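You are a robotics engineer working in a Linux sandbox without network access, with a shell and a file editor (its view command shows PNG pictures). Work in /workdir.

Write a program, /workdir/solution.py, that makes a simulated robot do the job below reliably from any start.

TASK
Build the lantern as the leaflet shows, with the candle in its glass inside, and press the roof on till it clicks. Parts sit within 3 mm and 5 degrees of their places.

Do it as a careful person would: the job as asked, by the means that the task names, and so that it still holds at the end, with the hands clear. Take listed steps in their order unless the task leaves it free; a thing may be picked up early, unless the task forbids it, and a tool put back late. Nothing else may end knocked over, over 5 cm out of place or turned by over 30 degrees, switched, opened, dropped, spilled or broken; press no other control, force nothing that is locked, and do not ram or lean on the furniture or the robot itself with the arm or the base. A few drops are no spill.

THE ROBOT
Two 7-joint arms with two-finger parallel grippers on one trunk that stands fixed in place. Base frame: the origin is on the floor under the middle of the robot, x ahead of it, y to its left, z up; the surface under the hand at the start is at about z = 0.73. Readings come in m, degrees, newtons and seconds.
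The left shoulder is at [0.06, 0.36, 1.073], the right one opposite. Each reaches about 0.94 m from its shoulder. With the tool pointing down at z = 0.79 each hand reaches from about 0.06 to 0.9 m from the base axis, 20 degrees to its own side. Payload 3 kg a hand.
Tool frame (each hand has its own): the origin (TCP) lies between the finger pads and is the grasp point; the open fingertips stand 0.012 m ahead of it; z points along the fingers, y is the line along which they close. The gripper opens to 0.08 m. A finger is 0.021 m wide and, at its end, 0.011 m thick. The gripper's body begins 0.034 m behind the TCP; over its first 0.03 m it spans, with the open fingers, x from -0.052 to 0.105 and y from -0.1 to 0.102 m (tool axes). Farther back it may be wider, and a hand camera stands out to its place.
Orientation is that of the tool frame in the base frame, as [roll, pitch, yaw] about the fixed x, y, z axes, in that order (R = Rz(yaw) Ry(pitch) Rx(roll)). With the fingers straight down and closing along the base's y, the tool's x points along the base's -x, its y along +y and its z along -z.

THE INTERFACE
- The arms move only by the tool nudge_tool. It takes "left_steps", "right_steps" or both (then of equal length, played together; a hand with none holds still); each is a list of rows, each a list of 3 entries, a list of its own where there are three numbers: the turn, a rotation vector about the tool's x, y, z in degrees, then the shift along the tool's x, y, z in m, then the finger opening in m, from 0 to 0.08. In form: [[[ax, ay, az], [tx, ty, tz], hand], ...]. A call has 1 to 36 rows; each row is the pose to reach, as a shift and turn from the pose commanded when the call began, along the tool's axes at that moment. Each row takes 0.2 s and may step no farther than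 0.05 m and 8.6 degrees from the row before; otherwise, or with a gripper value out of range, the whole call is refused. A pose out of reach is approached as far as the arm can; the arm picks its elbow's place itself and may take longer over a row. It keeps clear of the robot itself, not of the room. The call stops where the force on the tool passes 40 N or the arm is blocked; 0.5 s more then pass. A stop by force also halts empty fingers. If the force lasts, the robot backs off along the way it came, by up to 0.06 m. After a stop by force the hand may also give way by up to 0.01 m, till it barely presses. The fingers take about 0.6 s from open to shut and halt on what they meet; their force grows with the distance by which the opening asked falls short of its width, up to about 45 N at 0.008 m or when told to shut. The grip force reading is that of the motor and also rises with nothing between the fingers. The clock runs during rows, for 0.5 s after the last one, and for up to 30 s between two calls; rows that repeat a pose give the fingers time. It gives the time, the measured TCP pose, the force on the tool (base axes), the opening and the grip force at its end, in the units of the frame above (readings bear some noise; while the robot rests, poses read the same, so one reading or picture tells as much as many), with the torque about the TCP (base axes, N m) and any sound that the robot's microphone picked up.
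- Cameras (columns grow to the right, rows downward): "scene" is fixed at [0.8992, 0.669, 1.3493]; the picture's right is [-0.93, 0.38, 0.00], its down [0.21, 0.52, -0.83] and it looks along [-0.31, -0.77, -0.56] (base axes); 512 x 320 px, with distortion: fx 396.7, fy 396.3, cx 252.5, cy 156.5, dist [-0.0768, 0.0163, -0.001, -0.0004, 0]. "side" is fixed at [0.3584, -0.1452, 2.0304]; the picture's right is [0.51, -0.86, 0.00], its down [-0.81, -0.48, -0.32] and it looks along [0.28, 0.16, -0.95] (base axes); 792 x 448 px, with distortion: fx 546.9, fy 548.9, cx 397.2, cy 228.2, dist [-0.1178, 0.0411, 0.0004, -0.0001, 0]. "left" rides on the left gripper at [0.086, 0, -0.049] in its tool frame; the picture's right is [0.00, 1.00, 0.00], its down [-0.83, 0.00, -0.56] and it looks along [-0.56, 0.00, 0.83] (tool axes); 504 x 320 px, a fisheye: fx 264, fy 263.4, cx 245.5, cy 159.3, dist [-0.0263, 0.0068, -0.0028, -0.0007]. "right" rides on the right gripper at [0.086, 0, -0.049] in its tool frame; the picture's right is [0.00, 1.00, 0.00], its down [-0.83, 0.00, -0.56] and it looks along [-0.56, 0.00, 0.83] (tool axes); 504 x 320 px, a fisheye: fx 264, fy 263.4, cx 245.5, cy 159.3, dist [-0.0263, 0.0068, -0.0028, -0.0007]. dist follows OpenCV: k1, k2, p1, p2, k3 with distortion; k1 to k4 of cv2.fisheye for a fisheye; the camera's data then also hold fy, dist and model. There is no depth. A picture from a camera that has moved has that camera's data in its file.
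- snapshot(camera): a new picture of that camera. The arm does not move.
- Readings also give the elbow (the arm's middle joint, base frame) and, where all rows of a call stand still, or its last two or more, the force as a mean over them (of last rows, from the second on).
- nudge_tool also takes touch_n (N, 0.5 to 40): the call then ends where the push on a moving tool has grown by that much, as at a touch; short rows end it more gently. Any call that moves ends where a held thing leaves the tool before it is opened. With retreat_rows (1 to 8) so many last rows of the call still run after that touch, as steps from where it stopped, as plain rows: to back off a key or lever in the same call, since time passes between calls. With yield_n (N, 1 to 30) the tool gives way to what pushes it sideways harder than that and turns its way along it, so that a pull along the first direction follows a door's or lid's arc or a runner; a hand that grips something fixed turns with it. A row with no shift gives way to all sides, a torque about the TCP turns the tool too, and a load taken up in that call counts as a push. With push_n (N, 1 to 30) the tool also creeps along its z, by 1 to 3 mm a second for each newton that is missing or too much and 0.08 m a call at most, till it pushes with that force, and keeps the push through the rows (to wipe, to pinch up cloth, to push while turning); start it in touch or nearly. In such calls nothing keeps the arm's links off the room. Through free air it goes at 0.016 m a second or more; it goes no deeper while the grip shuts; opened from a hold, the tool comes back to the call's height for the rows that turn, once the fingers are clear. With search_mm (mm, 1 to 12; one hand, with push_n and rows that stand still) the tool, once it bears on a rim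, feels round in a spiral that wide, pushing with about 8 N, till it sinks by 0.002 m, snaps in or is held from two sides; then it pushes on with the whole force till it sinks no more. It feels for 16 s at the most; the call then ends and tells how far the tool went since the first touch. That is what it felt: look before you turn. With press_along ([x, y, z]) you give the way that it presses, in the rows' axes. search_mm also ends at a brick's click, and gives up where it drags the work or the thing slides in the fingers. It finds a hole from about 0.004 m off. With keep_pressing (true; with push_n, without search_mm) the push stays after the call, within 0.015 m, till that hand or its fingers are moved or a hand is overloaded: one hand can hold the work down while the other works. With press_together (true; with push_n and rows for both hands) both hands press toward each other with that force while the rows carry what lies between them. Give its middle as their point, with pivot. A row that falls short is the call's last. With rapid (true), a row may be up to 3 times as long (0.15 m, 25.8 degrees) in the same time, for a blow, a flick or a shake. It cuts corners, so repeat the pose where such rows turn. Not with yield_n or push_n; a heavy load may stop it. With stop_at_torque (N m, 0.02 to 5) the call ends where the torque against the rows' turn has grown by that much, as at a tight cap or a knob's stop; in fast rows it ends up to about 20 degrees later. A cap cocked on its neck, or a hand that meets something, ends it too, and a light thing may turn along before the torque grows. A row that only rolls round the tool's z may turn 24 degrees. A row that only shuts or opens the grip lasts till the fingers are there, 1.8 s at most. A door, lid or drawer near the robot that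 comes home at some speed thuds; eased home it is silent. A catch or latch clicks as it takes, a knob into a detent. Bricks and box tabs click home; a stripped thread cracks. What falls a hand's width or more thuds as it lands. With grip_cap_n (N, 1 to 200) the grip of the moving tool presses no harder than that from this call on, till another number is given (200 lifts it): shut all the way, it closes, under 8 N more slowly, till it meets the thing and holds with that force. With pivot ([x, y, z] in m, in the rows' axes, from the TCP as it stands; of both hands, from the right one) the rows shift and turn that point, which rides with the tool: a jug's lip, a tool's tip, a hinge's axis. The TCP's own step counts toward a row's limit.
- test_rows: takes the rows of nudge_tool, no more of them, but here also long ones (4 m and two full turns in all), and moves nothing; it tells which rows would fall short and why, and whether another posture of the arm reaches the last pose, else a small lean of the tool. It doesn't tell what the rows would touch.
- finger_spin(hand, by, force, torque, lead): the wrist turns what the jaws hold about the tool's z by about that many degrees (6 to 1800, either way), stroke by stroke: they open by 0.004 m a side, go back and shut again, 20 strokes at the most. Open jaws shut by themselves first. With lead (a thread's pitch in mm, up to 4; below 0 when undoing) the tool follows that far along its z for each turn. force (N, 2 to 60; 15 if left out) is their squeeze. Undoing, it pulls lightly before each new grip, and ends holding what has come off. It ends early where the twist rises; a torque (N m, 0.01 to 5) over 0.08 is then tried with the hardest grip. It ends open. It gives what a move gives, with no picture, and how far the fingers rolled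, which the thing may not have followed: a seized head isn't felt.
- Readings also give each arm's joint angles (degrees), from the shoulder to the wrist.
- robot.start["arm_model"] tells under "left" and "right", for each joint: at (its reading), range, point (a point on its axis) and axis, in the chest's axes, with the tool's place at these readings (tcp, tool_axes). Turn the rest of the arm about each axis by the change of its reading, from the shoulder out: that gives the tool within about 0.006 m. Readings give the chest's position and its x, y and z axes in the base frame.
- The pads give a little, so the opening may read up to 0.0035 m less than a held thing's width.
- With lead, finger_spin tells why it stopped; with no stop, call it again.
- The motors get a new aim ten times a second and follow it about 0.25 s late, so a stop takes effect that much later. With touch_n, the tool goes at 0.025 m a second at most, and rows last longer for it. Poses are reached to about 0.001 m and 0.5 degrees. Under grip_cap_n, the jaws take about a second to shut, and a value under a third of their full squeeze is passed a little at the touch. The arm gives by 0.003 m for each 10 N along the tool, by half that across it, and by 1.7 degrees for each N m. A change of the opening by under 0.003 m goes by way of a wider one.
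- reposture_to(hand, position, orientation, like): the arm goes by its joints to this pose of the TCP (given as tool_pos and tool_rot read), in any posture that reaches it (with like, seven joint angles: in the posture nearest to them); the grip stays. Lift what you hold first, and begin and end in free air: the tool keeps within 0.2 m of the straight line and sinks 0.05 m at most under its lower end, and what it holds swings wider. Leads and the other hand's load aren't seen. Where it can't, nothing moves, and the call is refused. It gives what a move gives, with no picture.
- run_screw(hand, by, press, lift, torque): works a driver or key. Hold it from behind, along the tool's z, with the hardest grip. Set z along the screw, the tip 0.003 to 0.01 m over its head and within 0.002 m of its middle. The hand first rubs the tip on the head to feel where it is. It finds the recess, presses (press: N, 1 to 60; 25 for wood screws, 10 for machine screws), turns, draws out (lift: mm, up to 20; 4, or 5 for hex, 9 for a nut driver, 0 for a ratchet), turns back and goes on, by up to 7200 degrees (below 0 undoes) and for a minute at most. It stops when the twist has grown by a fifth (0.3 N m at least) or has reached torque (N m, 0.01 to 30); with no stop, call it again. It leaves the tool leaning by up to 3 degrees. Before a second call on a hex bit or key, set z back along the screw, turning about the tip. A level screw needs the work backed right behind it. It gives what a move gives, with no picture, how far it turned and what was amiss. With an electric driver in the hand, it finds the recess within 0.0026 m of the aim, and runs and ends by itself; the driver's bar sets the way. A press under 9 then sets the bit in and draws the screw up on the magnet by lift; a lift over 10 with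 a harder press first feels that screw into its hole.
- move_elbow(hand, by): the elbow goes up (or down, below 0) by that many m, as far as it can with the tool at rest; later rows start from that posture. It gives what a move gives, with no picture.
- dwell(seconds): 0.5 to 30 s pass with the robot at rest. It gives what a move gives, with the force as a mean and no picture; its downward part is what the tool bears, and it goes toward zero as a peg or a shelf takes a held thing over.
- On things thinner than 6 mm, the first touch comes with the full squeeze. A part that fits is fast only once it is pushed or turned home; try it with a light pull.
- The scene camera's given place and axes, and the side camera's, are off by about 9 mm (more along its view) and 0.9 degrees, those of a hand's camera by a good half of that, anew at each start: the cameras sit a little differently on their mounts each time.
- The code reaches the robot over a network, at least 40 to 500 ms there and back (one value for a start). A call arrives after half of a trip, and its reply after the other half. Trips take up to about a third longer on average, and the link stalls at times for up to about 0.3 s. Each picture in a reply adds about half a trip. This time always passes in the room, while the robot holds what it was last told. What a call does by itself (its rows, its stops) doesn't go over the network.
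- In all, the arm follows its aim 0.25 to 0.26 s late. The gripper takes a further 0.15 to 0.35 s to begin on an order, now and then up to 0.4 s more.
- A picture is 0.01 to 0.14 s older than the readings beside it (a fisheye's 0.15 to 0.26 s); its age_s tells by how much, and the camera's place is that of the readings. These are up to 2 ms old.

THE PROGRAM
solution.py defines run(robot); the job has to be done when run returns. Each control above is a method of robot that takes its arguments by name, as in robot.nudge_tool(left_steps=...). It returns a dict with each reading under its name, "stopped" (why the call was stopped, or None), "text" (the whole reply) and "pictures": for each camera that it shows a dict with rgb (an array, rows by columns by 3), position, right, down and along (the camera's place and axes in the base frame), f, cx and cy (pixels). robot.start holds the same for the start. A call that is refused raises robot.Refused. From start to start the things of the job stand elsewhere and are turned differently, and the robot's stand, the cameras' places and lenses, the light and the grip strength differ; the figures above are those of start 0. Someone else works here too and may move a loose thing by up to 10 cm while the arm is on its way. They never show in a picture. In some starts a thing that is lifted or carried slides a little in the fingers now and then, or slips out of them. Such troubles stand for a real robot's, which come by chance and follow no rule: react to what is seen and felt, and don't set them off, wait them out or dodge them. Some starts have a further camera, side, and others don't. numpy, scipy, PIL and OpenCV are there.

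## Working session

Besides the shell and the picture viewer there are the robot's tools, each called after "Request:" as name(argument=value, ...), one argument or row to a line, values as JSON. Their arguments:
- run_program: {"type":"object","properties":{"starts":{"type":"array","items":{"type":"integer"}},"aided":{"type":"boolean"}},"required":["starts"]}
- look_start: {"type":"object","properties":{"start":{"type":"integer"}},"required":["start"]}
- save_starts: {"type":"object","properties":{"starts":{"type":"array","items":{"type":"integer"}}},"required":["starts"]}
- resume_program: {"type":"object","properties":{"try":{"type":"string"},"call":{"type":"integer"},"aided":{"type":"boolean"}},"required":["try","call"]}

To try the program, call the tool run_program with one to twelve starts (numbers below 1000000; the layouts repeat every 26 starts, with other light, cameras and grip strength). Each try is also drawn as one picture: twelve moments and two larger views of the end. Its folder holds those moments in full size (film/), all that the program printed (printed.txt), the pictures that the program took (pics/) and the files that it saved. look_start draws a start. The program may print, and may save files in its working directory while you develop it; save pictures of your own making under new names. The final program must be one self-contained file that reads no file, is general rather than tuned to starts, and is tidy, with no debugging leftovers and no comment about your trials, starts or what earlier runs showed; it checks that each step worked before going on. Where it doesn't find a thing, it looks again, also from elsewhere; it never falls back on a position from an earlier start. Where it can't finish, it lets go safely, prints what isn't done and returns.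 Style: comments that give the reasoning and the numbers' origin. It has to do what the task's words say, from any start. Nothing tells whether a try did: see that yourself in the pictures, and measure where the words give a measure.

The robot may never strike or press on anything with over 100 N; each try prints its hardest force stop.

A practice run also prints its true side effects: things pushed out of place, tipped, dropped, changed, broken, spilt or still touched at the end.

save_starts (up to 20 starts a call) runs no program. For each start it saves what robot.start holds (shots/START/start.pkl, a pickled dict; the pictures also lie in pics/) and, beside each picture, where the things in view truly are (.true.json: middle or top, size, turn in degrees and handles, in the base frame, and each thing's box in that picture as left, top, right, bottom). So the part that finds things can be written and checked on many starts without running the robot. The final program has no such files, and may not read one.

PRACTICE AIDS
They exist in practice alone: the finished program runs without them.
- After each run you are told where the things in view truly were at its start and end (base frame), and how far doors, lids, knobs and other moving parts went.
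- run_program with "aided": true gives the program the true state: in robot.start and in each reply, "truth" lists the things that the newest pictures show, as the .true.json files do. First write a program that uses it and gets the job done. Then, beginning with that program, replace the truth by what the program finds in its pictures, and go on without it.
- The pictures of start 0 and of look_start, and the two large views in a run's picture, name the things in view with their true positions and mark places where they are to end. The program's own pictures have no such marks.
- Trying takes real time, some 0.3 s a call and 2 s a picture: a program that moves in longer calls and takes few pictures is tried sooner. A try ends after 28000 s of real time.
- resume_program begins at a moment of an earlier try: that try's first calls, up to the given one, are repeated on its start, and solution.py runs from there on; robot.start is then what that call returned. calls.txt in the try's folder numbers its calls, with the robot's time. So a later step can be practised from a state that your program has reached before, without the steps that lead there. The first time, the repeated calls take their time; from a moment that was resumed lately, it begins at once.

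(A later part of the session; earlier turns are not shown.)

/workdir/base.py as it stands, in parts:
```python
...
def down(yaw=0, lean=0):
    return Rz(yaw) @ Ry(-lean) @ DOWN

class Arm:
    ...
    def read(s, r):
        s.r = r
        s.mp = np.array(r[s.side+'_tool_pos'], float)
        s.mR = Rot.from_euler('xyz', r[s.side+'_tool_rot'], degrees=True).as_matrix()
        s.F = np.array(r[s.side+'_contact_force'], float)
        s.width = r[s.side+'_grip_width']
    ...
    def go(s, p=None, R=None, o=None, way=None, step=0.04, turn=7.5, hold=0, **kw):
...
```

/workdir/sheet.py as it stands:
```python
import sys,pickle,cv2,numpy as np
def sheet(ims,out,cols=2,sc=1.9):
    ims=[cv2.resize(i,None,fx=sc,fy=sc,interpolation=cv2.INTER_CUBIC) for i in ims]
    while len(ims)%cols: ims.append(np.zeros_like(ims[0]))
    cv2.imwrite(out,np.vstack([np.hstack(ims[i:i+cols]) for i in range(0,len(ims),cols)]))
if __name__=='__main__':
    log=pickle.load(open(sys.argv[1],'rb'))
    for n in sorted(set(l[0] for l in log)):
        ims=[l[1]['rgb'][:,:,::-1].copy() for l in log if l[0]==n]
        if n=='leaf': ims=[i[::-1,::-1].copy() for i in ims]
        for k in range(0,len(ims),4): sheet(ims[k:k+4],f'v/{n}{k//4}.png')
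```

Request:
run_program(
  starts=[0],
  aided=true,
)

```text
start 0: the program ran to its end; ended at 72 s after 55 calls; force stops 0; side effects: none; picture: runs/005_start0/film.png
truly, at the start (base frame, m): amber votive glass middle [0.796, 0.071, 0.759], turned -148.0 degrees; striped votive candle middle [0.611, -0.236, 0.77], turned 78.0 degrees; lantern pane middle [0.715, 0.267, 0.783], turned 0.0 degrees; lantern pane middle [0.715, 0.167, 0.783], turned 0.0 degrees; lantern pane middle [0.715, 0.217, 0.783], turned 0.0 degrees; lantern pane middle [0.715, 0.117, 0.783], turned 0.0 degrees; lantern roof middle [0.827, -0.123, 0.77], turned -173.0 degrees; lantern frame middle [0.68, -0.02, 0.79], turned -90.0 degrees; lantern board middle [0.735, -0.02, 0.743], turned -90.0 degrees
truly, at the end (base frame, m): amber votive glass middle [0.796, 0.071, 0.759], turned -148.0 degrees; striped votive candle middle [0.611, -0.236, 0.77], turned 78.0 degrees; lantern pane middle [0.715, 0.267, 0.783], turned 0.0 degrees; lantern pane middle [0.715, 0.167, 0.783], turned 0.0 degrees; lantern pane middle [0.715, 0.217, 0.783], turned 0.0 degrees; lantern pane middle [0.715, 0.117, 0.783], turned 0.0 degrees; lantern roof middle [0.827, -0.123, 0.77], turned -173.0 degrees; lantern frame middle [0.68, -0.02, 0.79], turned -90.0 degrees; lantern board middle [0.735, -0.02, 0.743], turned -90.0 degrees; lantern leaflet middle [1.028, -0.05, 0.863], turned -91.0 degrees
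0.5 -0.3  0.1] T [-0.03, 0.01, 0.01] w 0.0801 gf 0.0 J [20.9, 41.4, 11.4, 83.9, -9.1, 55.8, 34.6] STOP None pics []
left t 61.1 cmd [0.683 0.003 0.897] err mm [-0.9  0.  -0.7] deg [ 0.1  0.2 -0.1] F [ 1.4 -0.4 -0.2] T [0.0, -0.01, 0.04] w 0.0801 gf 0.0 J [20.9, 41.5, 11.4, 84.3, -9.1, 55.4, 34.7] STOP None pics []
left t 62.0 cmd [0.683 0.003 0.894] err mm [-0.6  0.1 -0.5] deg [ 0.1  0.2 -0.1] F [-0.2  0.5 -0.2] T [-0.02, -0.02, -0.01] w 0.0801 gf 0.1 J [20.9, 41.7, 11.4, 84.3, -9.2, 55.1, 34.7] STOP None pics []
left t 62.9 cmd [0.683 0.003 0.891] err mm [ 0.5 -0.3 -0.3] deg [ 0.1  0.2 -0.1] F [-0.7 -0.3  0.6] T [0.0, -0.06, 0.03] w 0.0801 gf 0.0 J [21.0, 42.1, 11.3, 84.0, -9.2, 55.0, 34.7] STOP None pics []
left t 63.8 cmd [0.683 0.003 0.888] err mm [-0.2 -0.1 -0.6] deg [ 0.1  0.2 -0.1] F [0.3 0.3 0.6] T [0.01, 0.01, -0.03] w 0.0801 gf 0.0 J [21.0, 42.3, 11.3, 84.3, -9.3, 54.6, 34.7] STOP None pics []
left t 64.7 cmd [0.683 0.003 0.885] err mm [-0.2 -0.4 -1. ] deg [ 0.1  0.2 -0.1] F [0.3 0.8 0.2] T [0.01, -0.03, 0.01] w 0.0801 gf 0.0 J [21.1, 42.6, 11.2, 84.3, -9.3, 54.3, 34.8] STOP None pics []
left t 65.6 cmd [0.683 0.003 0.882] err mm [-0.2 -0.3 -1. ] deg [ 0.1  0.2 -0.1] F [-0.4 -0.9  0.1] T [-0.02, -0.01, 0.01] w 0.0801 gf 0.0 J [21.1, 42.9, 11.2, 84.3, -9.3, 54.0, 34.8] STOP None pics []
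left t 66.9 cmd [0.7  0.05 0.95] err mm [ 1.8 -0.7  0.5] deg [ 0.   0.  -0.1] F [ 0.3 -0.2  0.6] T [0.01, 0.04, 0.0] w 0.0801 gf 0.0 J [17.0, 36.4, 11.3, 84.4, -7.6, 59.9, 29.8] STOP None pics []
left t 68.0 cmd [0.68 0.   0.9 ] err mm [ 1.7 -1.2  1. ] deg [ 0.1 -0.  -0.1] F [-0.2 -0.2 -0.5] T [-0.03, 0.02, -0.03] w 0.0801 gf 0.1 J [21.5, 41.3, 11.1, 83.8, -9.0, 55.8, 35.0] STOP None pics []
left t 69.1 cmd [0.7  0.05 0.95] err mm [ 0.5 -0.8  0.7] deg [-0.1  0.  -0.2] F [ 0.6 -0.3 -0.5] T [-0.01, 0.02, 0.01] w 0.0801 gf 0.1 J [17.2, 36.2, 11.1, 84.8, -7.4, 59.8, 29.8] STOP None pics []
left t 70.2 cmd [0.68 0.   0.9 ] err mm [-0.6 -1.5  0.9] deg [ 0.1 -0.1 -0.1] F [-0.2 -0.5  0.2] T [-0.02, 0.04, -0.04] w 0.0801 gf 0.0 J [21.7, 40.9, 11.0, 84.5, -8.9, 55.5, 35.1] STOP None pics []
left t 71.3 cmd [0.7  0.05 0.95] err mm [-1.3 -2.4 -0.7] deg [-0.1  0.  -0.1] F [0.4 0.1 0.1] T [-0.01, -0.03, -0.01] w 0.0801 gf 0.0 J [17.5, 36.0, 10.9, 85.2, -7.3, 59.5, 29.9] STOP None pics []
left t 72.4 cmd [0.68 0.   0.9 ] err mm [ 1.7 -1.  -0.1] deg [ 0.1 -0.1  0. ] F [0.9 1.2 0.3] T [-0.03, 0.01, 0.0] w 0.0801 gf 0.0 J [21.8, 41.3, 10.7, 84.0, -8.8, 55.5, 34.9] STOP None pics []
```

```bash
cd /workdir; python3 sheet.py runs/005_start0/log.pkl; sed 's/ F \[.*J/ J/; s/STOP.*//' runs/005_start0/printed.txt | cut -c1-200 | tail -46 | head -36
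```

```text
right t 1.3 cmd [ 0.55 -0.12  1.  ] err mm [-0.2 -0.6 -1.4] deg [-0.1 -0.1 -0.1] J [17.3, 4.4, 8.9, 124.5, -1.0, 51.2, 26.9] 
left t 4.8 cmd [0.55 0.09 1.03] err mm [-0.6 -0.6  0.2] deg [-0.2  -0.32 -0.12] J [13.6, 1.5, 5.0, 130.1, 66.5, 52.3, -117.1] 
right t 8.2 cmd [ 0.55 -0.1   1.  ] err mm [ 0.4 -0.1 -0.1] deg [ 0.1 -0.1 -0.3] J [21.8, 5.8, 6.2, 122.5, -0.8, 51.6, 118.7] 
right t 9.9 cmd [ 0.55 -0.1   1.  ] err mm [ 0.4  0.  -0.1] deg [ 0.1 -0.1 -0. ] J [21.7, 5.7, 6.3, 122.5, -0.7, 51.6, 118.5] 
right t 16.3 cmd [ 0.55 -0.14  1.  ] err mm [-0.2 -0.7  0.4] deg [0.1 0.2 0. ] J [12.9, 3.0, 11.2, 126.0, -0.6, 51.3, -65.5] 
right t 19.8 cmd [ 0.55 -0.14  1.  ] err mm [ 0.3 -0.1 -0.6] deg [ 0.1 -0.2  0. ] J [14.9, 3.0, 9.2, 126.1, -0.6, 50.7, 24.6] 
right t 21.9 cmd [ 0.5  -0.4   1.05] err mm [-0.4 -1.8 -0.8] deg [ 0.3 -0.2  0.1] J [1.5, -17.0, -6.8, 140.4, -2.0, 56.3, -3.9] 
left t 25.5 cmd [0.6  0.09 1.  ] err mm [ 0.3 -0.7  0.3] deg [-0.   0.1  0. ] J [24.8, 13.7, 1.9, 111.4, -0.5, 55.0, 27.0] 
left t 27.4 cmd [0.7832 0.02   0.8677] err mm [-0.8  0.3  0. ] deg [-0.   0.3 -0. ] J [26.1, 55.7, -0.4, 64.8, -5.0, 50.9, 28.8] 
left t 28.6 cmd [0.8032 0.02   0.8677] err mm [-0.9 -0.2 -0.1] deg [-0.2   0.3   0.07] J [25.5, 61.1, -0.3, 55.0, -4.6, 55.1, 27.8] 
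left t 30.2 cmd [0.7787 0.02   0.8679] err mm [-1.2 -0.8  1. ] deg [-0.09 -0.2   0.16] J [32.6, 49.3, -8.2, 82.4, -12.4, 26.8, 38.6] 
left t 32.0 cmd [0.726 0.02  0.867] err mm [-0.3  0.5  1.5] deg [-0.2 -0.1 -0.1] J [25.3, 49.1, 2.4, 74.4, -2.0, 56.3, 27.9] 
left t 33.9 cmd [0.6987 0.02   0.8679] err mm [-0.2 -0.5  0.1] deg [-0.09  0.1   0.16] J [38.8, 38.4, -11.5, 102.4, -16.9, 18.9, 46.2] 
left t 36.3 cmd [0.759  0.059  0.8644] err mm [-0.4  0.7 -0.3] deg [0.07 0.07 0.23] J [41.2, 51.1, -20.1, 77.6, -5.0, 47.6, 77.4] 
left t 41.1 cmd [ 0.64   -0.0387  0.8679] err mm [-0.5  0.5 -0.7] deg [ 0.2  0.  -0. ] J [-7.6, 48.1, 43.9, 101.2, -16.3, 30.8, -54.3] 
left t 44.7 cmd [0.68 0.   0.9 ] err mm [0.5 0.2 0.1] deg [0.1 0.2 0.1] J [21.1, 41.1, 11.5, 84.2, -9.1, 55.8, 35.1] 
small moves
left t 45.6 cmd [0.68 0.   0.9 ] err mm [0.4 0.  0.1] deg [ 0.1  0.2 -0.1] J [21.1, 41.1, 11.5, 84.3, -9.1, 55.7, 35.0] 
left t 46.5 cmd [0.68 0.   0.9 ] err mm [0.4 0.  0.1] deg [ 0.1  0.2 -0.1] J [21.1, 41.1, 11.5, 84.3, -9.1, 55.7, 34.9] 
left t 47.4 cmd [0.68 0.   0.9 ] err mm [0.4 0.  0.1] deg [ 0.1  0.2 -0.1] J [21.1, 41.1, 11.5, 84.3, -9.1, 55.7, 34.9] 
left t 49.3 cmd [0.68 0.   0.9 ] err mm [0.4 0.  0.1] deg [ 0.1  0.2 -0.1] J [21.1, 41.1, 11.5, 84.3, -9.1, 55.7, 34.9] 
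left t 50.2 cmd [0.6805 0.     0.9   ] err mm [-0.1  0.   0.1] deg [ 0.1  0.2 -0.1] J [21.1, 41.1, 11.5, 84.3, -9.1, 55.7, 34.9] 
left t 51.1 cmd [0.681 0.    0.9  ] err mm [-0.5  0.2 -1. ] deg [ 0.1  0.2 -0.1] J [21.1, 41.2, 11.5, 84.3, -9.1, 55.6, 35.0] 
left t 52.0 cmd [0.6815 0.     0.9   ] err mm [-0.2  0.5 -0.6] deg [ 0.1  0.2 -0.1] J [21.1, 41.3, 11.5, 84.1, -9.1, 55.8, 34.9] 
left t 53.0 cmd [0.682 0.    0.9  ] err mm [-0.8  0.1 -0.3] deg [ 0.1  0.2 -0.1] J [21.1, 41.3, 11.5, 84.1, -9.1, 55.7, 34.9] 
left t 53.9 cmd [0.6825 0.     0.9   ] err mm [ 0.1  0.7 -0.6] deg [ 0.1  0.2 -0.1] J [21.1, 41.5, 11.5, 83.8, -9.1, 55.9, 34.8] 
left t 54.8 cmd [0.683 0.    0.9  ] err mm [ 0.6  0.3 -0.5] deg [ 0.1  0.2 -0.1] J [21.1, 41.7, 11.4, 83.5, -9.1, 56.0, 34.8] 
left t 55.6 cmd [6.83e-01 5.00e-04 9.00e-01] err mm [ 0.6 -0.1 -0.5] deg [ 0.1  0.2 -0.1] J [21.1, 41.7, 11.5, 83.5, -9.1, 56.0, 34.8] 
left t 56.6 cmd [0.683 0.001 0.9  ] err mm [ 1.   0.3 -0.4] deg [ 0.1  0.2 -0.1] J [21.0, 41.6, 11.4, 83.5, -9.1, 56.0, 34.7] 
left t 57.5 cmd [0.683  0.0015 0.9   ] err mm [-0.2  0.3 -0.4] deg [ 0.1  0.2 -0.1] J [21.0, 41.4, 11.4, 83.9, -9.1, 55.8, 34.7] 
left t 58.4 cmd [0.683 0.002 0.9  ] err mm [-0.2 -0.2 -0.5] deg [ 0.1  0.2 -0.1] J [21.0, 41.4, 11.5, 83.8, -9.1, 55.8, 34.7] 
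left t 59.3 cmd [0.683  0.0025 0.9   ] err mm [-0.1 -0.7 -0.5] deg [ 0.1  0.2 -0.1] J [21.0, 41.4, 11.4, 83.8, -9.1, 55.8, 34.7] 
left t 60.1 cmd [0.683 0.003 0.9  ] err mm [ 0.4 -0.4 -0.5] deg [ 0.1  0.2 -0.1] J [20.9, 41.4, 11.4, 83.9, -9.1, 55.8, 34.6] 
left t 61.1 cmd [0.683 0.003 0.897] err mm [-0.9  0.  -0.7] deg [ 0.1  0.2 -0.1] J [20.9, 41.5, 11.4, 84.3, -9.1, 55.4, 34.7] 
left t 62.0 cmd [0.683 0.003 0.894] err mm [-0.6  0.1 -0.5] deg [ 0.1  0.2 -0.1] J [20.9, 41.7, 11.4, 84.3, -9.2, 55.1, 34.7] 
left t 62.9 cmd [0.683 0.003 0.891] err mm [ 0.5 -0.3 -0.3] deg [ 0.1  0.2 -0.1] J [21.0, 42.1, 11.3, 84.0, -9.2, 55.0, 34.7] 
```

View /workdir/v/hand0.png

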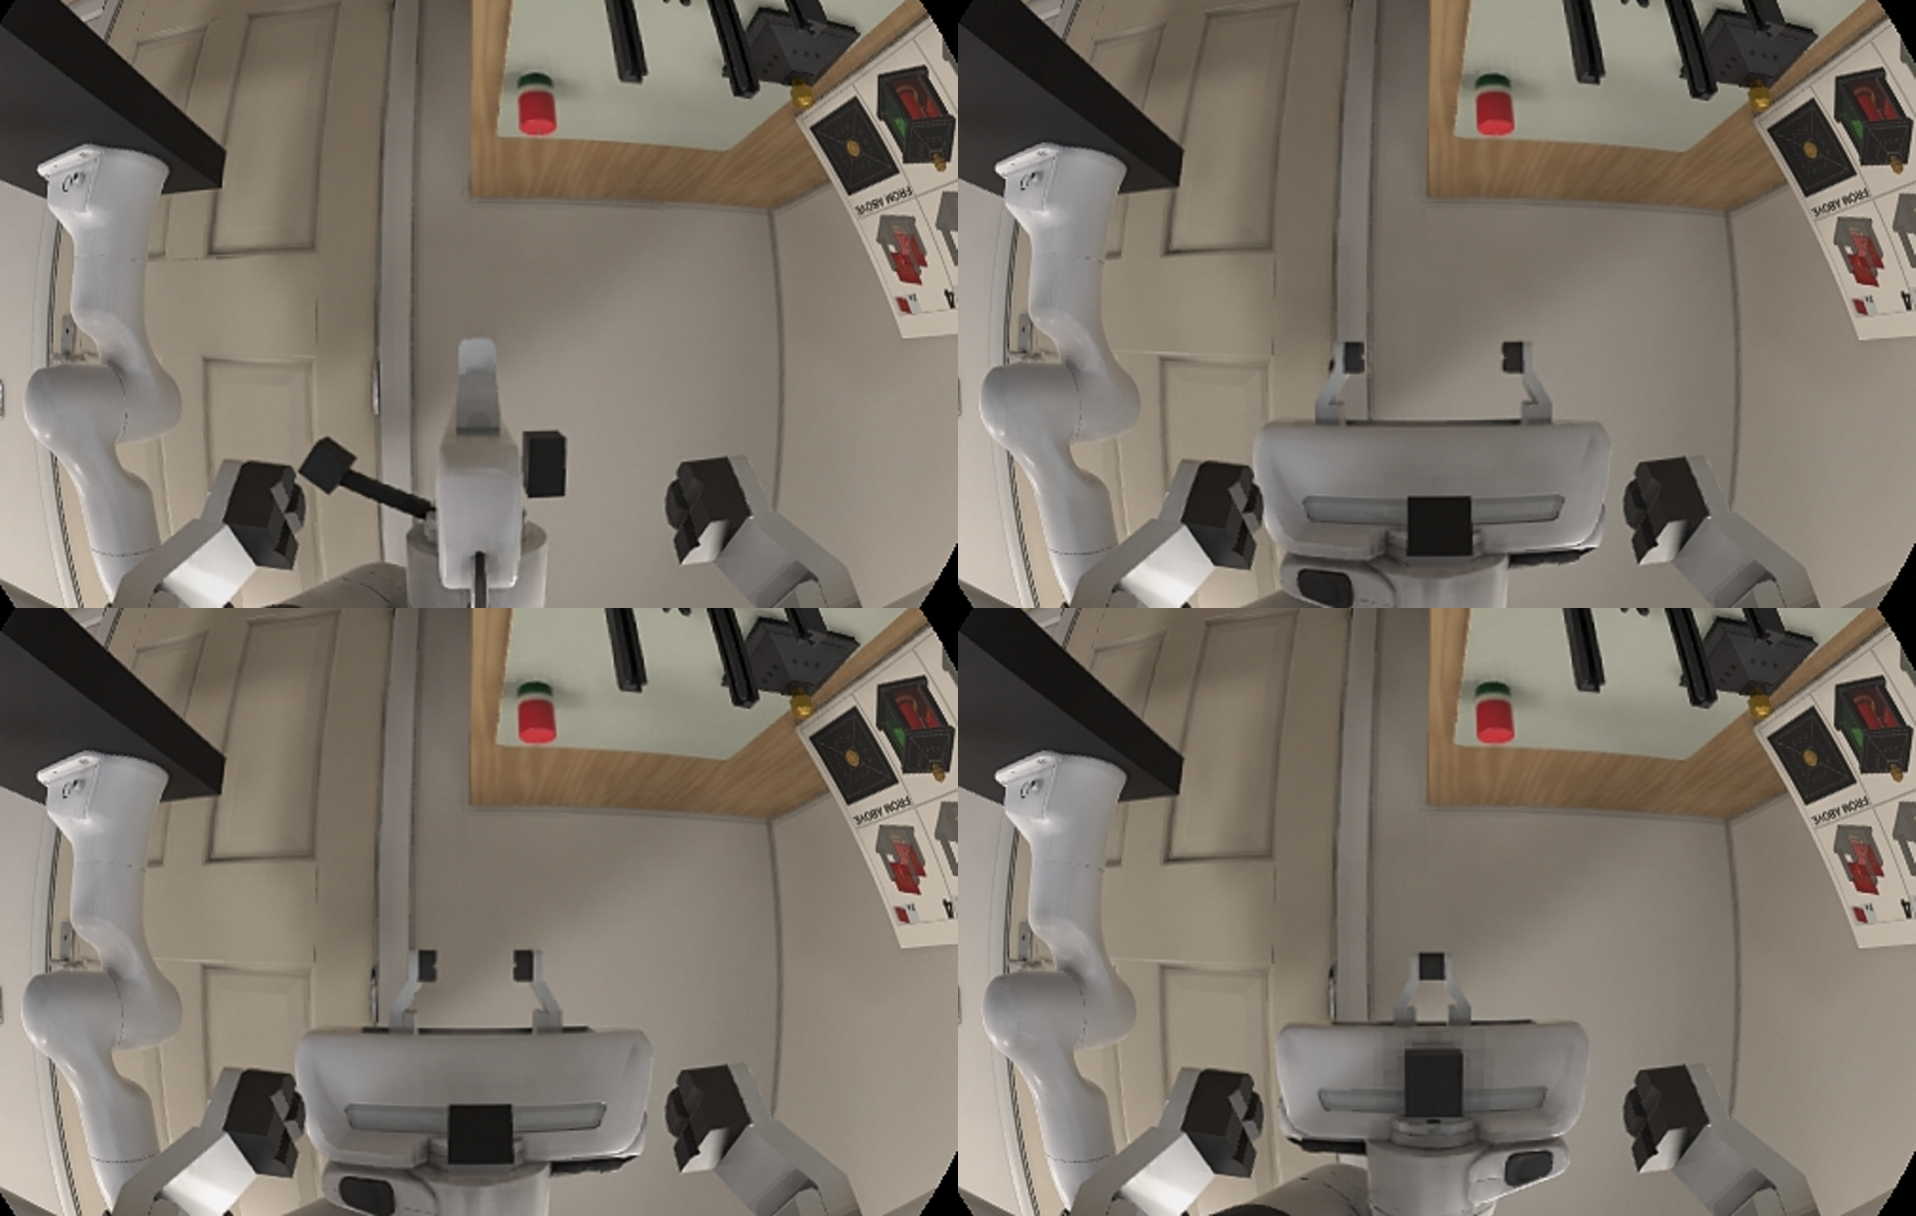

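View /workdir/v/post0.png

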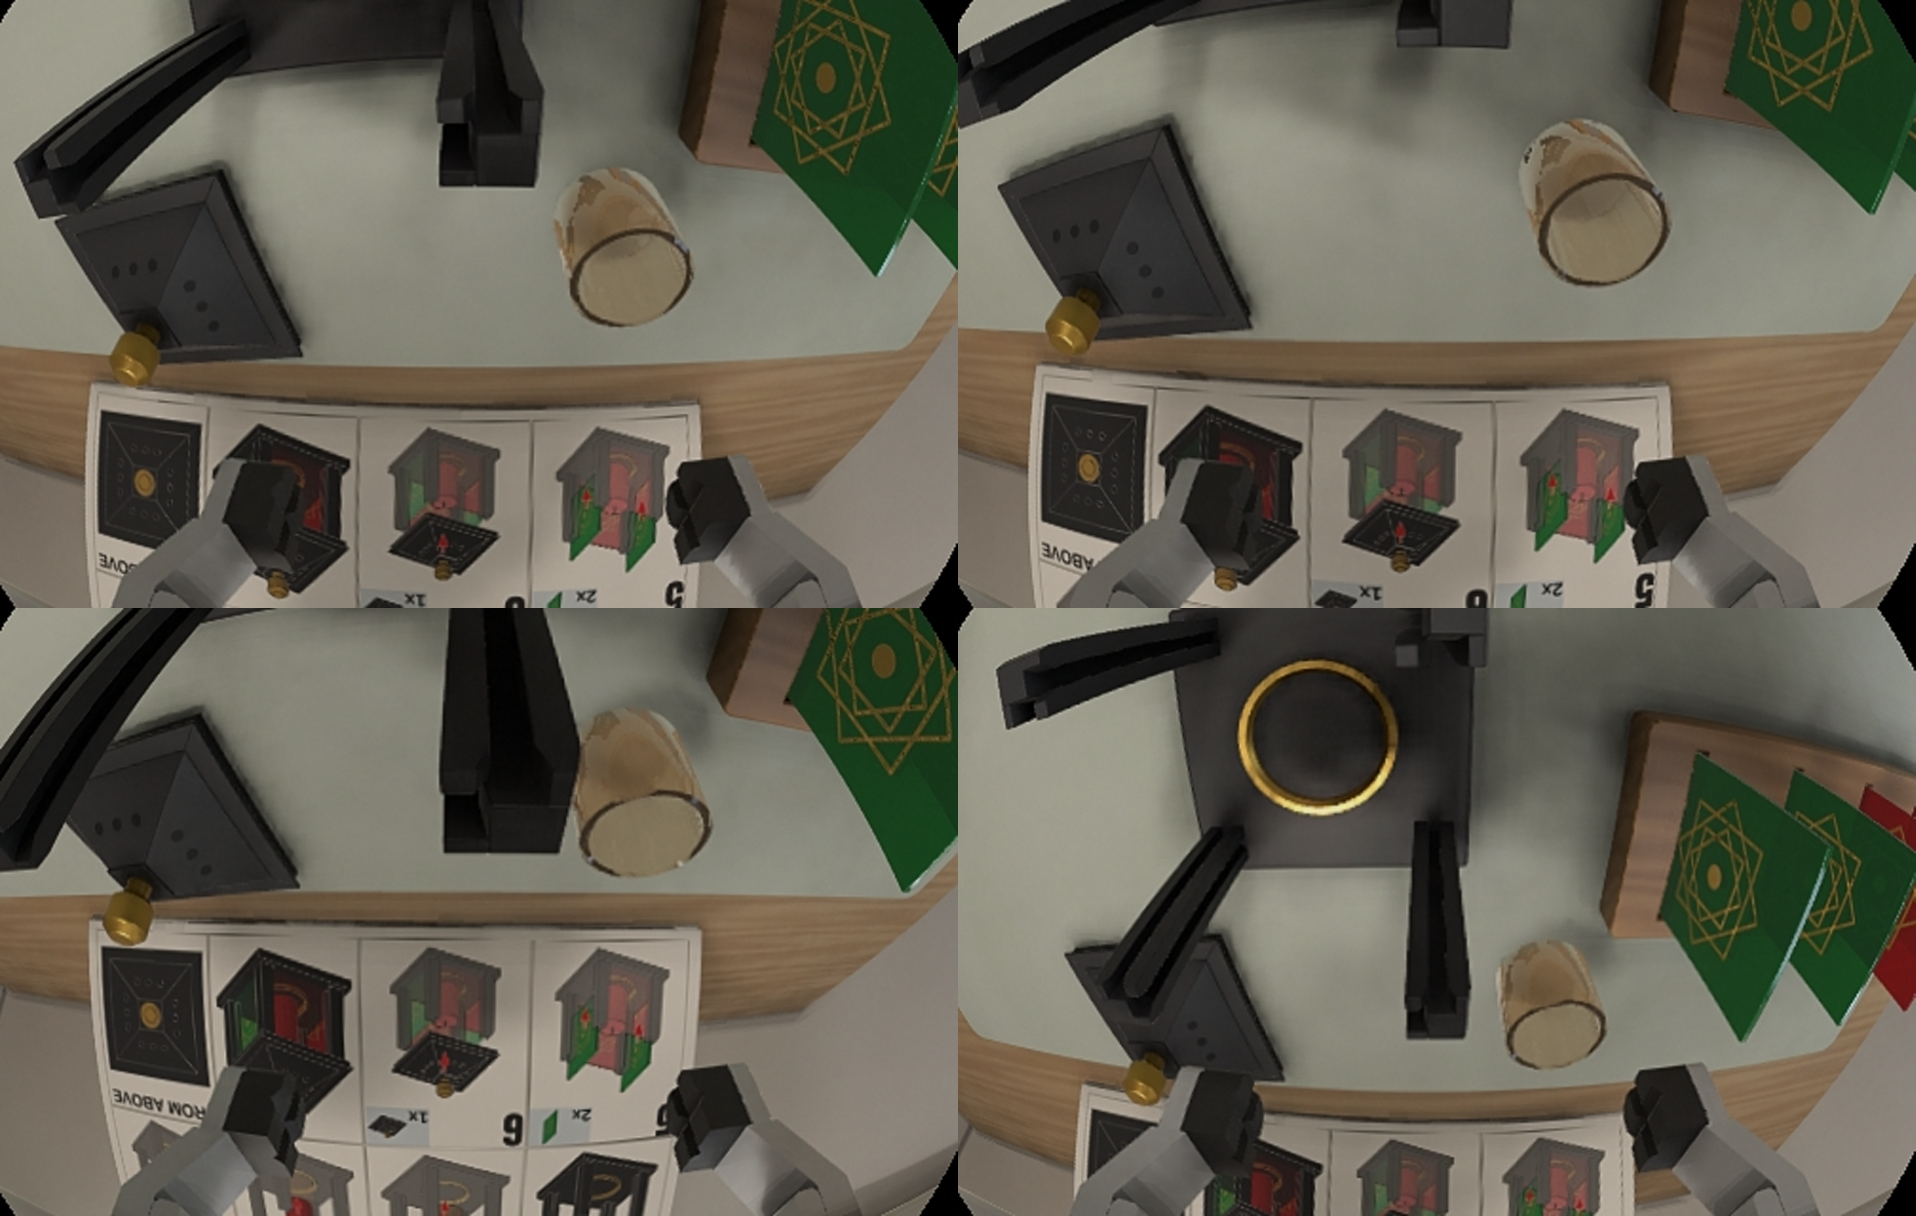

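```bash
cd /workdir; cat > geo.py <<'E'
import numpy as np, cv2, pickle
from scipy.spatial.transform import Rotation as Rot
from scipy.optimize import least_squares
from scipy.ndimage import map_coordinates
def cam(pic, m=np.zeros(6)):
    A=np.stack([pic['right'],pic['down'],pic['along']],1)
    u,_,vt=np.linalg.svd(A); A=u@vt
    return np.array(pic['position'])+A@m[:3], A@Rot.from_rotvec(m[3:]).as_matrix()
def proj(pic,X,m=np.zeros(6)):
    c,A=cam(pic,m); P=(X-c)@A
    r=np.hypot(P[...,0],P[...,1])+1e-12; th=np.arctan2(r,P[...,2]); k=pic['dist']; t2=th*th
    d=th*(1+t2*(k[0]+t2*(k[1]+t2*(k[2]+t2*k[3]))))/r
    return np.stack([pic['cx']+pic['f']*d*P[...,0],pic['cy']+pic['fy']*d*P[...,1]],-1)
def rays(pic,uv,m=np.zeros(6)):
    c,A=cam(pic,m); x=(uv[...,0]-pic['cx'])/pic['f']; y=(uv[...,1]-pic['cy'])/pic['fy']
    d=np.hypot(x,y)+1e-12; th=d.copy(); k=pic['dist']
    for _ in range(8):
        t2=th*th; th=d/(1+t2*(k[0]+t2*(k[1]+t2*(k[2]+t2*k[3]))))
    s=np.sin(th)/d
    return c,np.stack([x*s,y*s,np.cos(th)],-1)@A.T
def rect(pic,o,ex,ey,n,step,m=np.zeros(6)):
    g=(np.arange(n)-n/2+.5)*step
    X=o+g[None,:,None]*ex+g[:,None,None]*ey
    uv=proj(pic,X,m).astype(np.float32)
    return cv2.remap(pic['rgb'][:,:,::-1].copy(),uv[...,0],uv[...,1],cv2.INTER_CUBIC)
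E
python3 - <<'E'
from geo import *
log=pickle.load(open('/workdir/runs/004_start0/log.pkl','rb'))
V=[l for l in log if l[0]=='frame']
# camera in tool frame as reported
for l in V[:8]:
    c,A=cam(l[1]); print(np.round(l[3].T@(c-l[2])*1000,2), np.round(Rot.from_matrix(l[3].T@A).as_euler('xyz',degrees=True),2))
ims=[]
for i,z in [(1,0.751),(5,0.751),(5,0.841),(3,0.841),(7,0.841),(4,0.841)]:
    im=rect(V[i][1],np.array([0.68,-0.02,z]),np.array([0,1.,0]),np.array([1.,0,0]),600,0.0002)
    im=(255*(im/255.)**0.6).astype(np.uint8)
    for k in range(0,600,50):
        im[k,::4]=(0,255,255); im[::4,k]=(0,255,255)
    ims.append(im)
cv2.imwrite('/workdir/v/a.png',np.vstack([np.hstack(ims[:3]),np.hstack(ims[3:])]))
E
```

```text
[ 85.7    0.87 -48.4 ] [-3.413e+01  9.000e-02  9.010e+01]
[ 85.6    0.47 -48.4 ] [-3.416e+01  9.000e-02  9.009e+01]
[ 85.8    0.77 -47.5 ] [-3.413e+01  7.000e-02  9.010e+01]
[ 85.68   0.38 -48.15] [-34.19   0.15  90.09]
[ 85.78   0.98 -48.95] [-34.23   0.18  90.12]
[ 85.39   0.19 -48.34] [-34.04   0.12  90.04]
[ 84.97   0.51 -49.  ] [-3.414e+01  9.000e-02  9.006e+01]
[ 85.37  -0.43 -48.5 ] [-3.435e+01  7.000e-02  9.022e+01]
```

View /workdir/v/a.png

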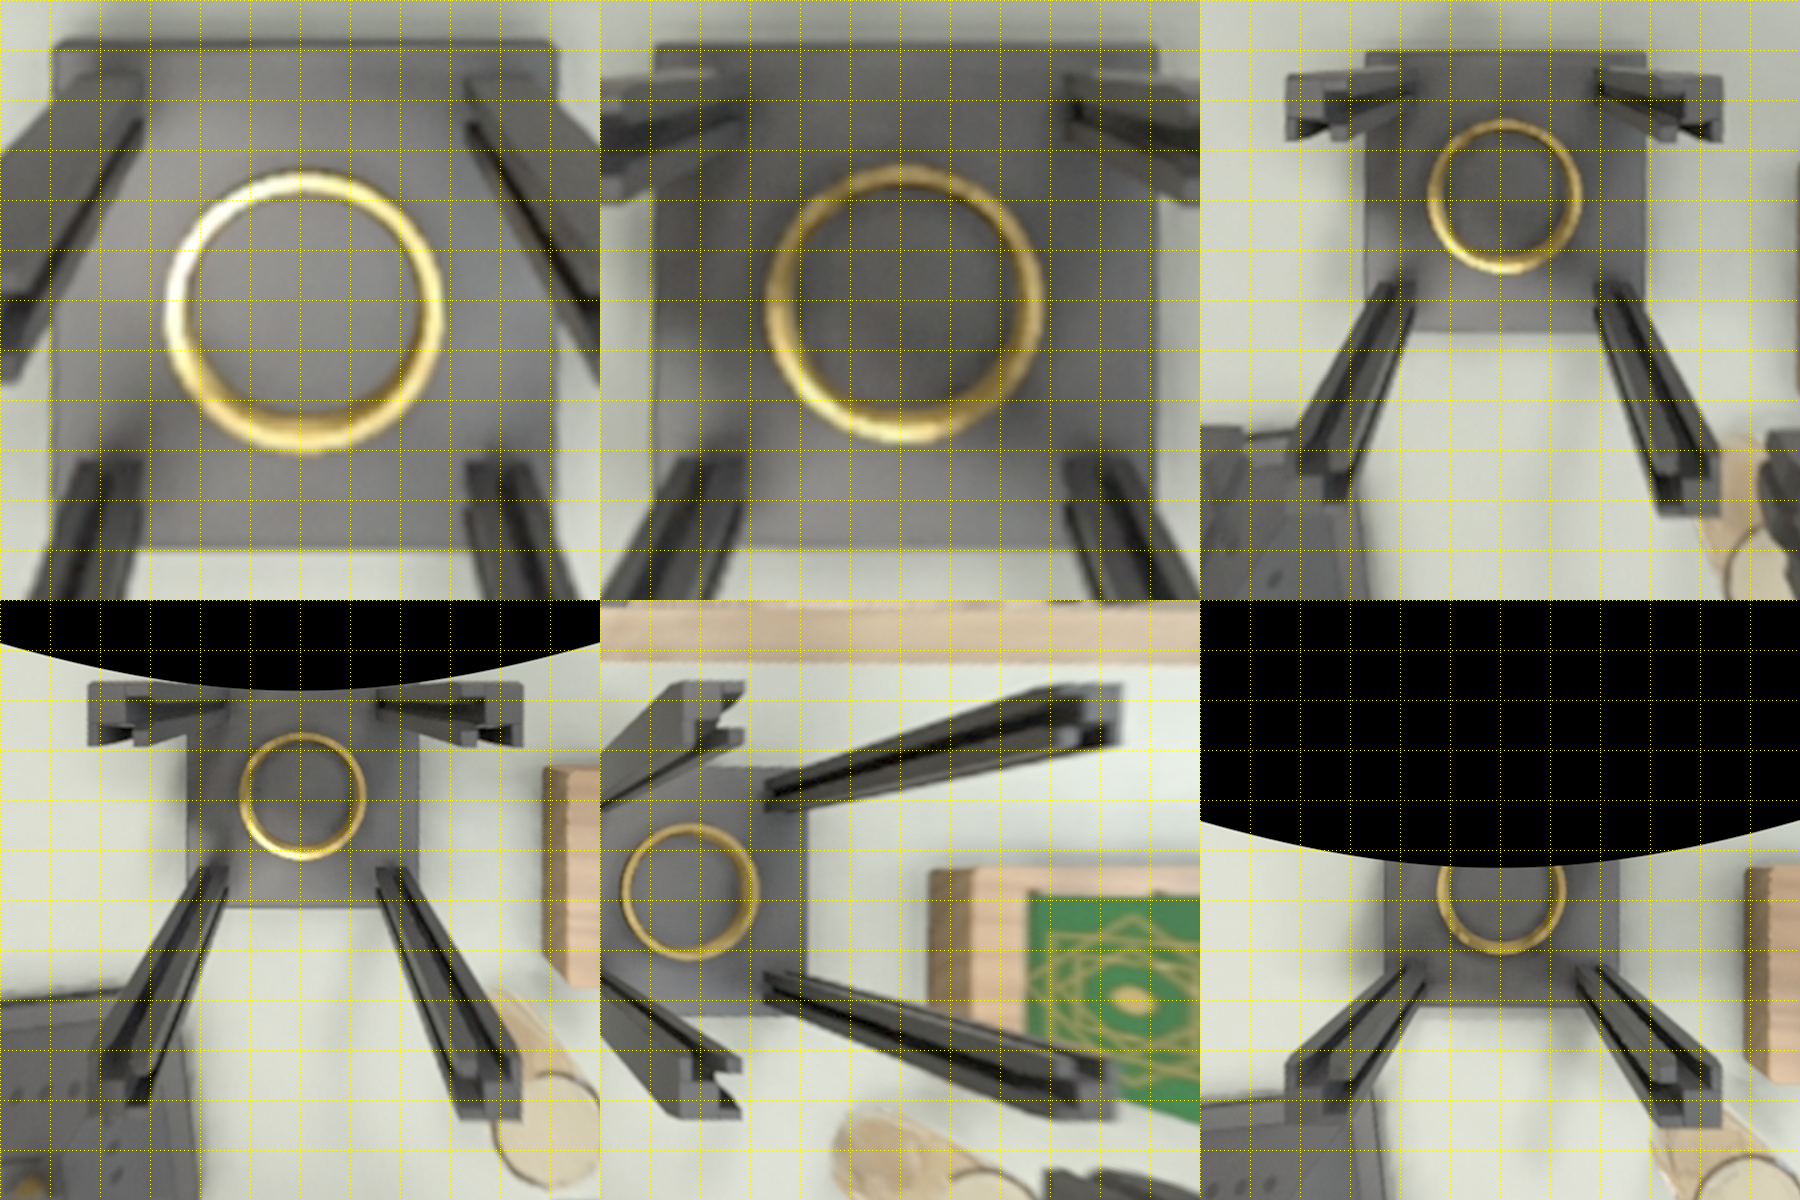

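```bash
cd /workdir; cat > fitframe.py <<'E'
from geo import *
import sys
def boxes(g):
    a,z0,zb,ri,ro,zt=g
    B=[([-a,-a,z0],[a,a,zb])]
    for sx in(-1,1):
        for sy in(-1,1):
            xs=sorted([sx*ri,sx*ro]);ys=sorted([sy*ri,sy*ro])
            B.append(([xs[0],ys[0],zb],[xs[1],ys[1],zt]))
    return np.array(B)
def samples(g):
    B=boxes(g); P=[];T=[]
    for bi,(lo,hi) in enumerate(B):
        for ax in range(3):
            o=[i for i in range(3) if i!=ax]
            for s0 in(0,1):
                for s1 in(0,1):
                    if bi==0: ts=np.linspace(.05,.95,24) if ax<2 else []
                    elif ax==2: ts=np.linspace(.05,.88,14)
                    elif s1==1 and abs((lo,hi)[s0][o[0]])>0.04: ts=np.linspace(.25,.75,4)
                    else: ts=[]
                    for t in ts:
                        p=np.zeros(3);p[ax]=lo[ax]+t*(hi[ax]-lo[ax]);p[o[0]]=(lo,hi)[s0][o[0]];p[o[1]]=(lo,hi)[s1][o[1]]
                        P.append(p);T.append(np.eye(3)[ax])
    return np.array(P),np.array(T)
def hit(c,d,B):
    with np.errstate(divide='ignore',invalid='ignore'):
        t0=(B[None,:,0]-c)/d[:,None];t1=(B[None,:,1]-c)/d[:,None]
    return ((np.minimum(t0,t1).max(2)<np.maximum(t0,t1).min(2))&(np.maximum(t0,t1).min(2)>0)).any(1)
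def lin(rgb): return (rgb/255.)**2.2
def measure(pic,m,g,C,w,gam):
    P,T=samples(g);X=P+C
    uv=proj(pic,X,m);t=proj(pic,X+T*1e-4,m)-uv;t/=np.linalg.norm(t,axis=1)[:,None];n=np.stack([t[:,1],-t[:,0]],1)
    B=boxes(g)+C
    H=[hit(*rays(pic,uv+k*n,m),B) for k in(-4,-.3,.3,4)]
    ok=(H[0]==H[1])&(H[2]==H[3])&(H[1]!=H[2]); n=np.where(H[1][:,None],n,-n)
    ok&=(uv[:,0]>10)&(uv[:,0]<494)&(uv[:,1]>8)&(uv[:,1]<312)&(np.hypot(uv[:,0]-250,uv[:,1]-160)<255)
    ok&=~((uv[:,1]>232)&(abs(abs(uv[:,0]-246)-140)<50))
    G=(pic['rgb'][:,:,1]/255.)**gam
    s=np.arange(-w-2,w+2.01,.25)
    q=uv[:,None]+s[None,:,None]*n[:,None]
    pr=map_coordinates(G,[q[...,1],q[...,0]],order=3,mode='nearest')
    gr=pr[:,8:]-pr[:,:-8];ss=s[4:-4]
    k=np.clip(gr[:,1:-1].argmax(1)+1,1,len(ss)-2);i=np.arange(len(k))
    a,b,c=gr[i,k-1],gr[i,k],gr[i,k+1]
    off=ss[k]+.25*np.clip(.5*(a-c)/(a-2*b+c-1e-9),-1,1)
    ok&=(b>0.12)&(abs(off)<w)
    return np.nonzero(ok)[0],(uv+off[:,None]*n)[ok],n[ok]
def fit(V,gam,perview=False):
    g=np.array([.052,.739,.751,.032,.046,.841]);m=np.zeros(6);C=np.array([.68,-.02,0]);bias=0;dv=np.zeros((len(V),6))
    for w in(7,5,3,2,2):
        M=[measure(v[1],m+d,g,C,w,gam) for v,d in zip(V,dv)]
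        def res(x):
            gg=g.copy();gg[[0,2,3,4]]=x[6:10];P,_=samples(gg);r=[]
            for j,(v,(i,uv,n)) in enumerate(zip(V,M)):
                d=np.r_[x[13+3*j:16+3*j],0,0,0] if perview else 0
                r.append(((proj(v[1],P[i]+C+[x[11],x[12],0],x[:6]+d)-uv)*n).sum(1)+x[10])
            return np.concatenate(r+[x[13:]/0.001])
        x0=np.r_[m,g[[0,2,3,4]],bias,0,0,dv[:,:3].ravel() if perview else []]
        s=least_squares(res,x0,loss='cauchy',f_scale=max(.3,w/6),x_scale='jac');x=s.x
        m=x[:6];g[[0,2,3,4]]=x[6:10];bias=x[10];C=C+[x[11],x[12],0]
        if perview: dv[:,:3]=x[13:].reshape(-1,3)
    print('gam',gam,'m',np.round(m[:3]*1e3,2),np.round(np.degrees(m[3:]),2),'g',np.round(g*1e3,2),'bias',round(bias,2),'C',np.round(C*1e3,2),'mad',np.median(abs(s.fun)).round(3),len(s.fun))
    if perview: print(np.round(dv[:,:3]*1e3,2))
    return m,g,C,M,dv
if __name__=='__main__':
    log=pickle.load(open('/workdir/runs/004_start0/log.pkl','rb'))
    V=[l for l in log if l[0]=='frame']
    fit(V,1);fit(V,2.2);m,g,C,M,dv=fit(V,1,True);m,g,C,M,dv=fit(V,2.2,True)
    pickle.dump((m,g,C,dv),open('ff.pkl','wb'))
E
python3 fitframe.py
```

```text
gam 1 m [ 1.13 -0.33 -3.98] [-0.23 -0.18 -0.29] g [ 52.16 739.   750.79  32.23  46.12 841.  ] bias -0.41 C [679.72 -18.66   0.  ] mad 0.252 1115
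gam 2.2 m [ 1.14 -0.21 -3.92] [-0.19 -0.19 -0.25] g [ 52.04 739.   750.52  32.2   46.08 841.  ] bias 0.03 C [679.76 -18.69   0.  ] mad 0.236 925
gam 1 m [  0.77  -0.83 -10.91] [-0.16 -0.12 -0.31] g [ 55.46 739.   745.38  34.01  48.77 841.  ] bias -0.48 C [680.12 -18.76   0.  ] mad 0.14 1155
[[-0.14  3.17 -2.62]
 [ 0.22  0.41 -1.54]
 [ 0.12 -0.23 -0.21]
 [-0.31  1.85  1.23]
 [ 0.12  3.52  2.74]
 [-0.01 -0.01 -1.02]
 [-0.22 -0.71  0.78]
 [ 0.09  0.    0.13]]
gam 2.2 m [  0.62  -0.99 -11.72] [-0.16 -0.11 -0.31] g [ 55.53 739.   744.91  34.26  48.98 841.  ] bias 0.07 C [680.24 -18.9    0.  ] mad 0.103 952
[[-0.16  3.86 -3.44]
 [ 0.22  0.77 -1.84]
 [ 0.11 -0.18 -0.18]
 [-0.3   2.25  1.51]
 [ 0.15  3.99  3.21]
 [-0.01  0.01 -1.45]
 [-0.25 -0.58  0.57]
 [ 0.09  0.04  0.05]]
```

```bash
cd /workdir; cat base.py > solution.py; cat >> solution.py <<'E'

def run(robot):
    R = Arm(robot, 'right'); L = Arm(robot, 'left')
    log = []
    def shot(a, name):
        r = robot.snapshot(camera=a.side)
        if not log: print(r['text'], list(r))
        p0 = a.mp.copy()
        if a.side+'_tool_pos' in r: a.read(r)
        print('   drift', np.round((a.mp-p0)*1e3, 2))
        log.append((name, r['pictures'][a.side], a.mp.copy(), a.mR.copy(), r.get(a.side+'_joint angles')))
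    c = np.array([0.68, -0.02, 0.0])
    L.go([0.5, 0.45, 1.1])
    for a, sg in ((R, 1), (L, -1)):
        for (dx, dy, z, yaw, lean) in [(0, 0, .95, 0, 0), (0.02, 0, .89, 0, 0), (0.0, 0.03, .89, 0, 0), (0.0, -0.03, .89, 0, 0), (0.0, 0, .88, 0, 0), (0.01, 0, .89, 0, -20), (-0.04, 0, .89, 0, 15), (0, 0, .89, 45*sg, 0), (0, 0, .89, 90*sg, 0), (0, 0, .89, 90*sg, -15), (0, 0, .89, 135*sg, 0), (0, 0, .89, -45*sg, 0), (0, 0, .89, -80*sg, 0), (0.02, 0, .89, 0, 0)]:
            if abs(yaw) == 45 and yaw*sg < 0: a.go(c+[dx, dy, z], down(40*sg, 0))
            a.go(c+[dx, dy, z], down(yaw, lean), hold=4); shot(a, 'frame'+a.side)
        a.go([0.5, -0.45*sg, 1.1])
    pickle.dump(log, open('log.pkl', 'wb'))
E
```

```text
(no output)
```

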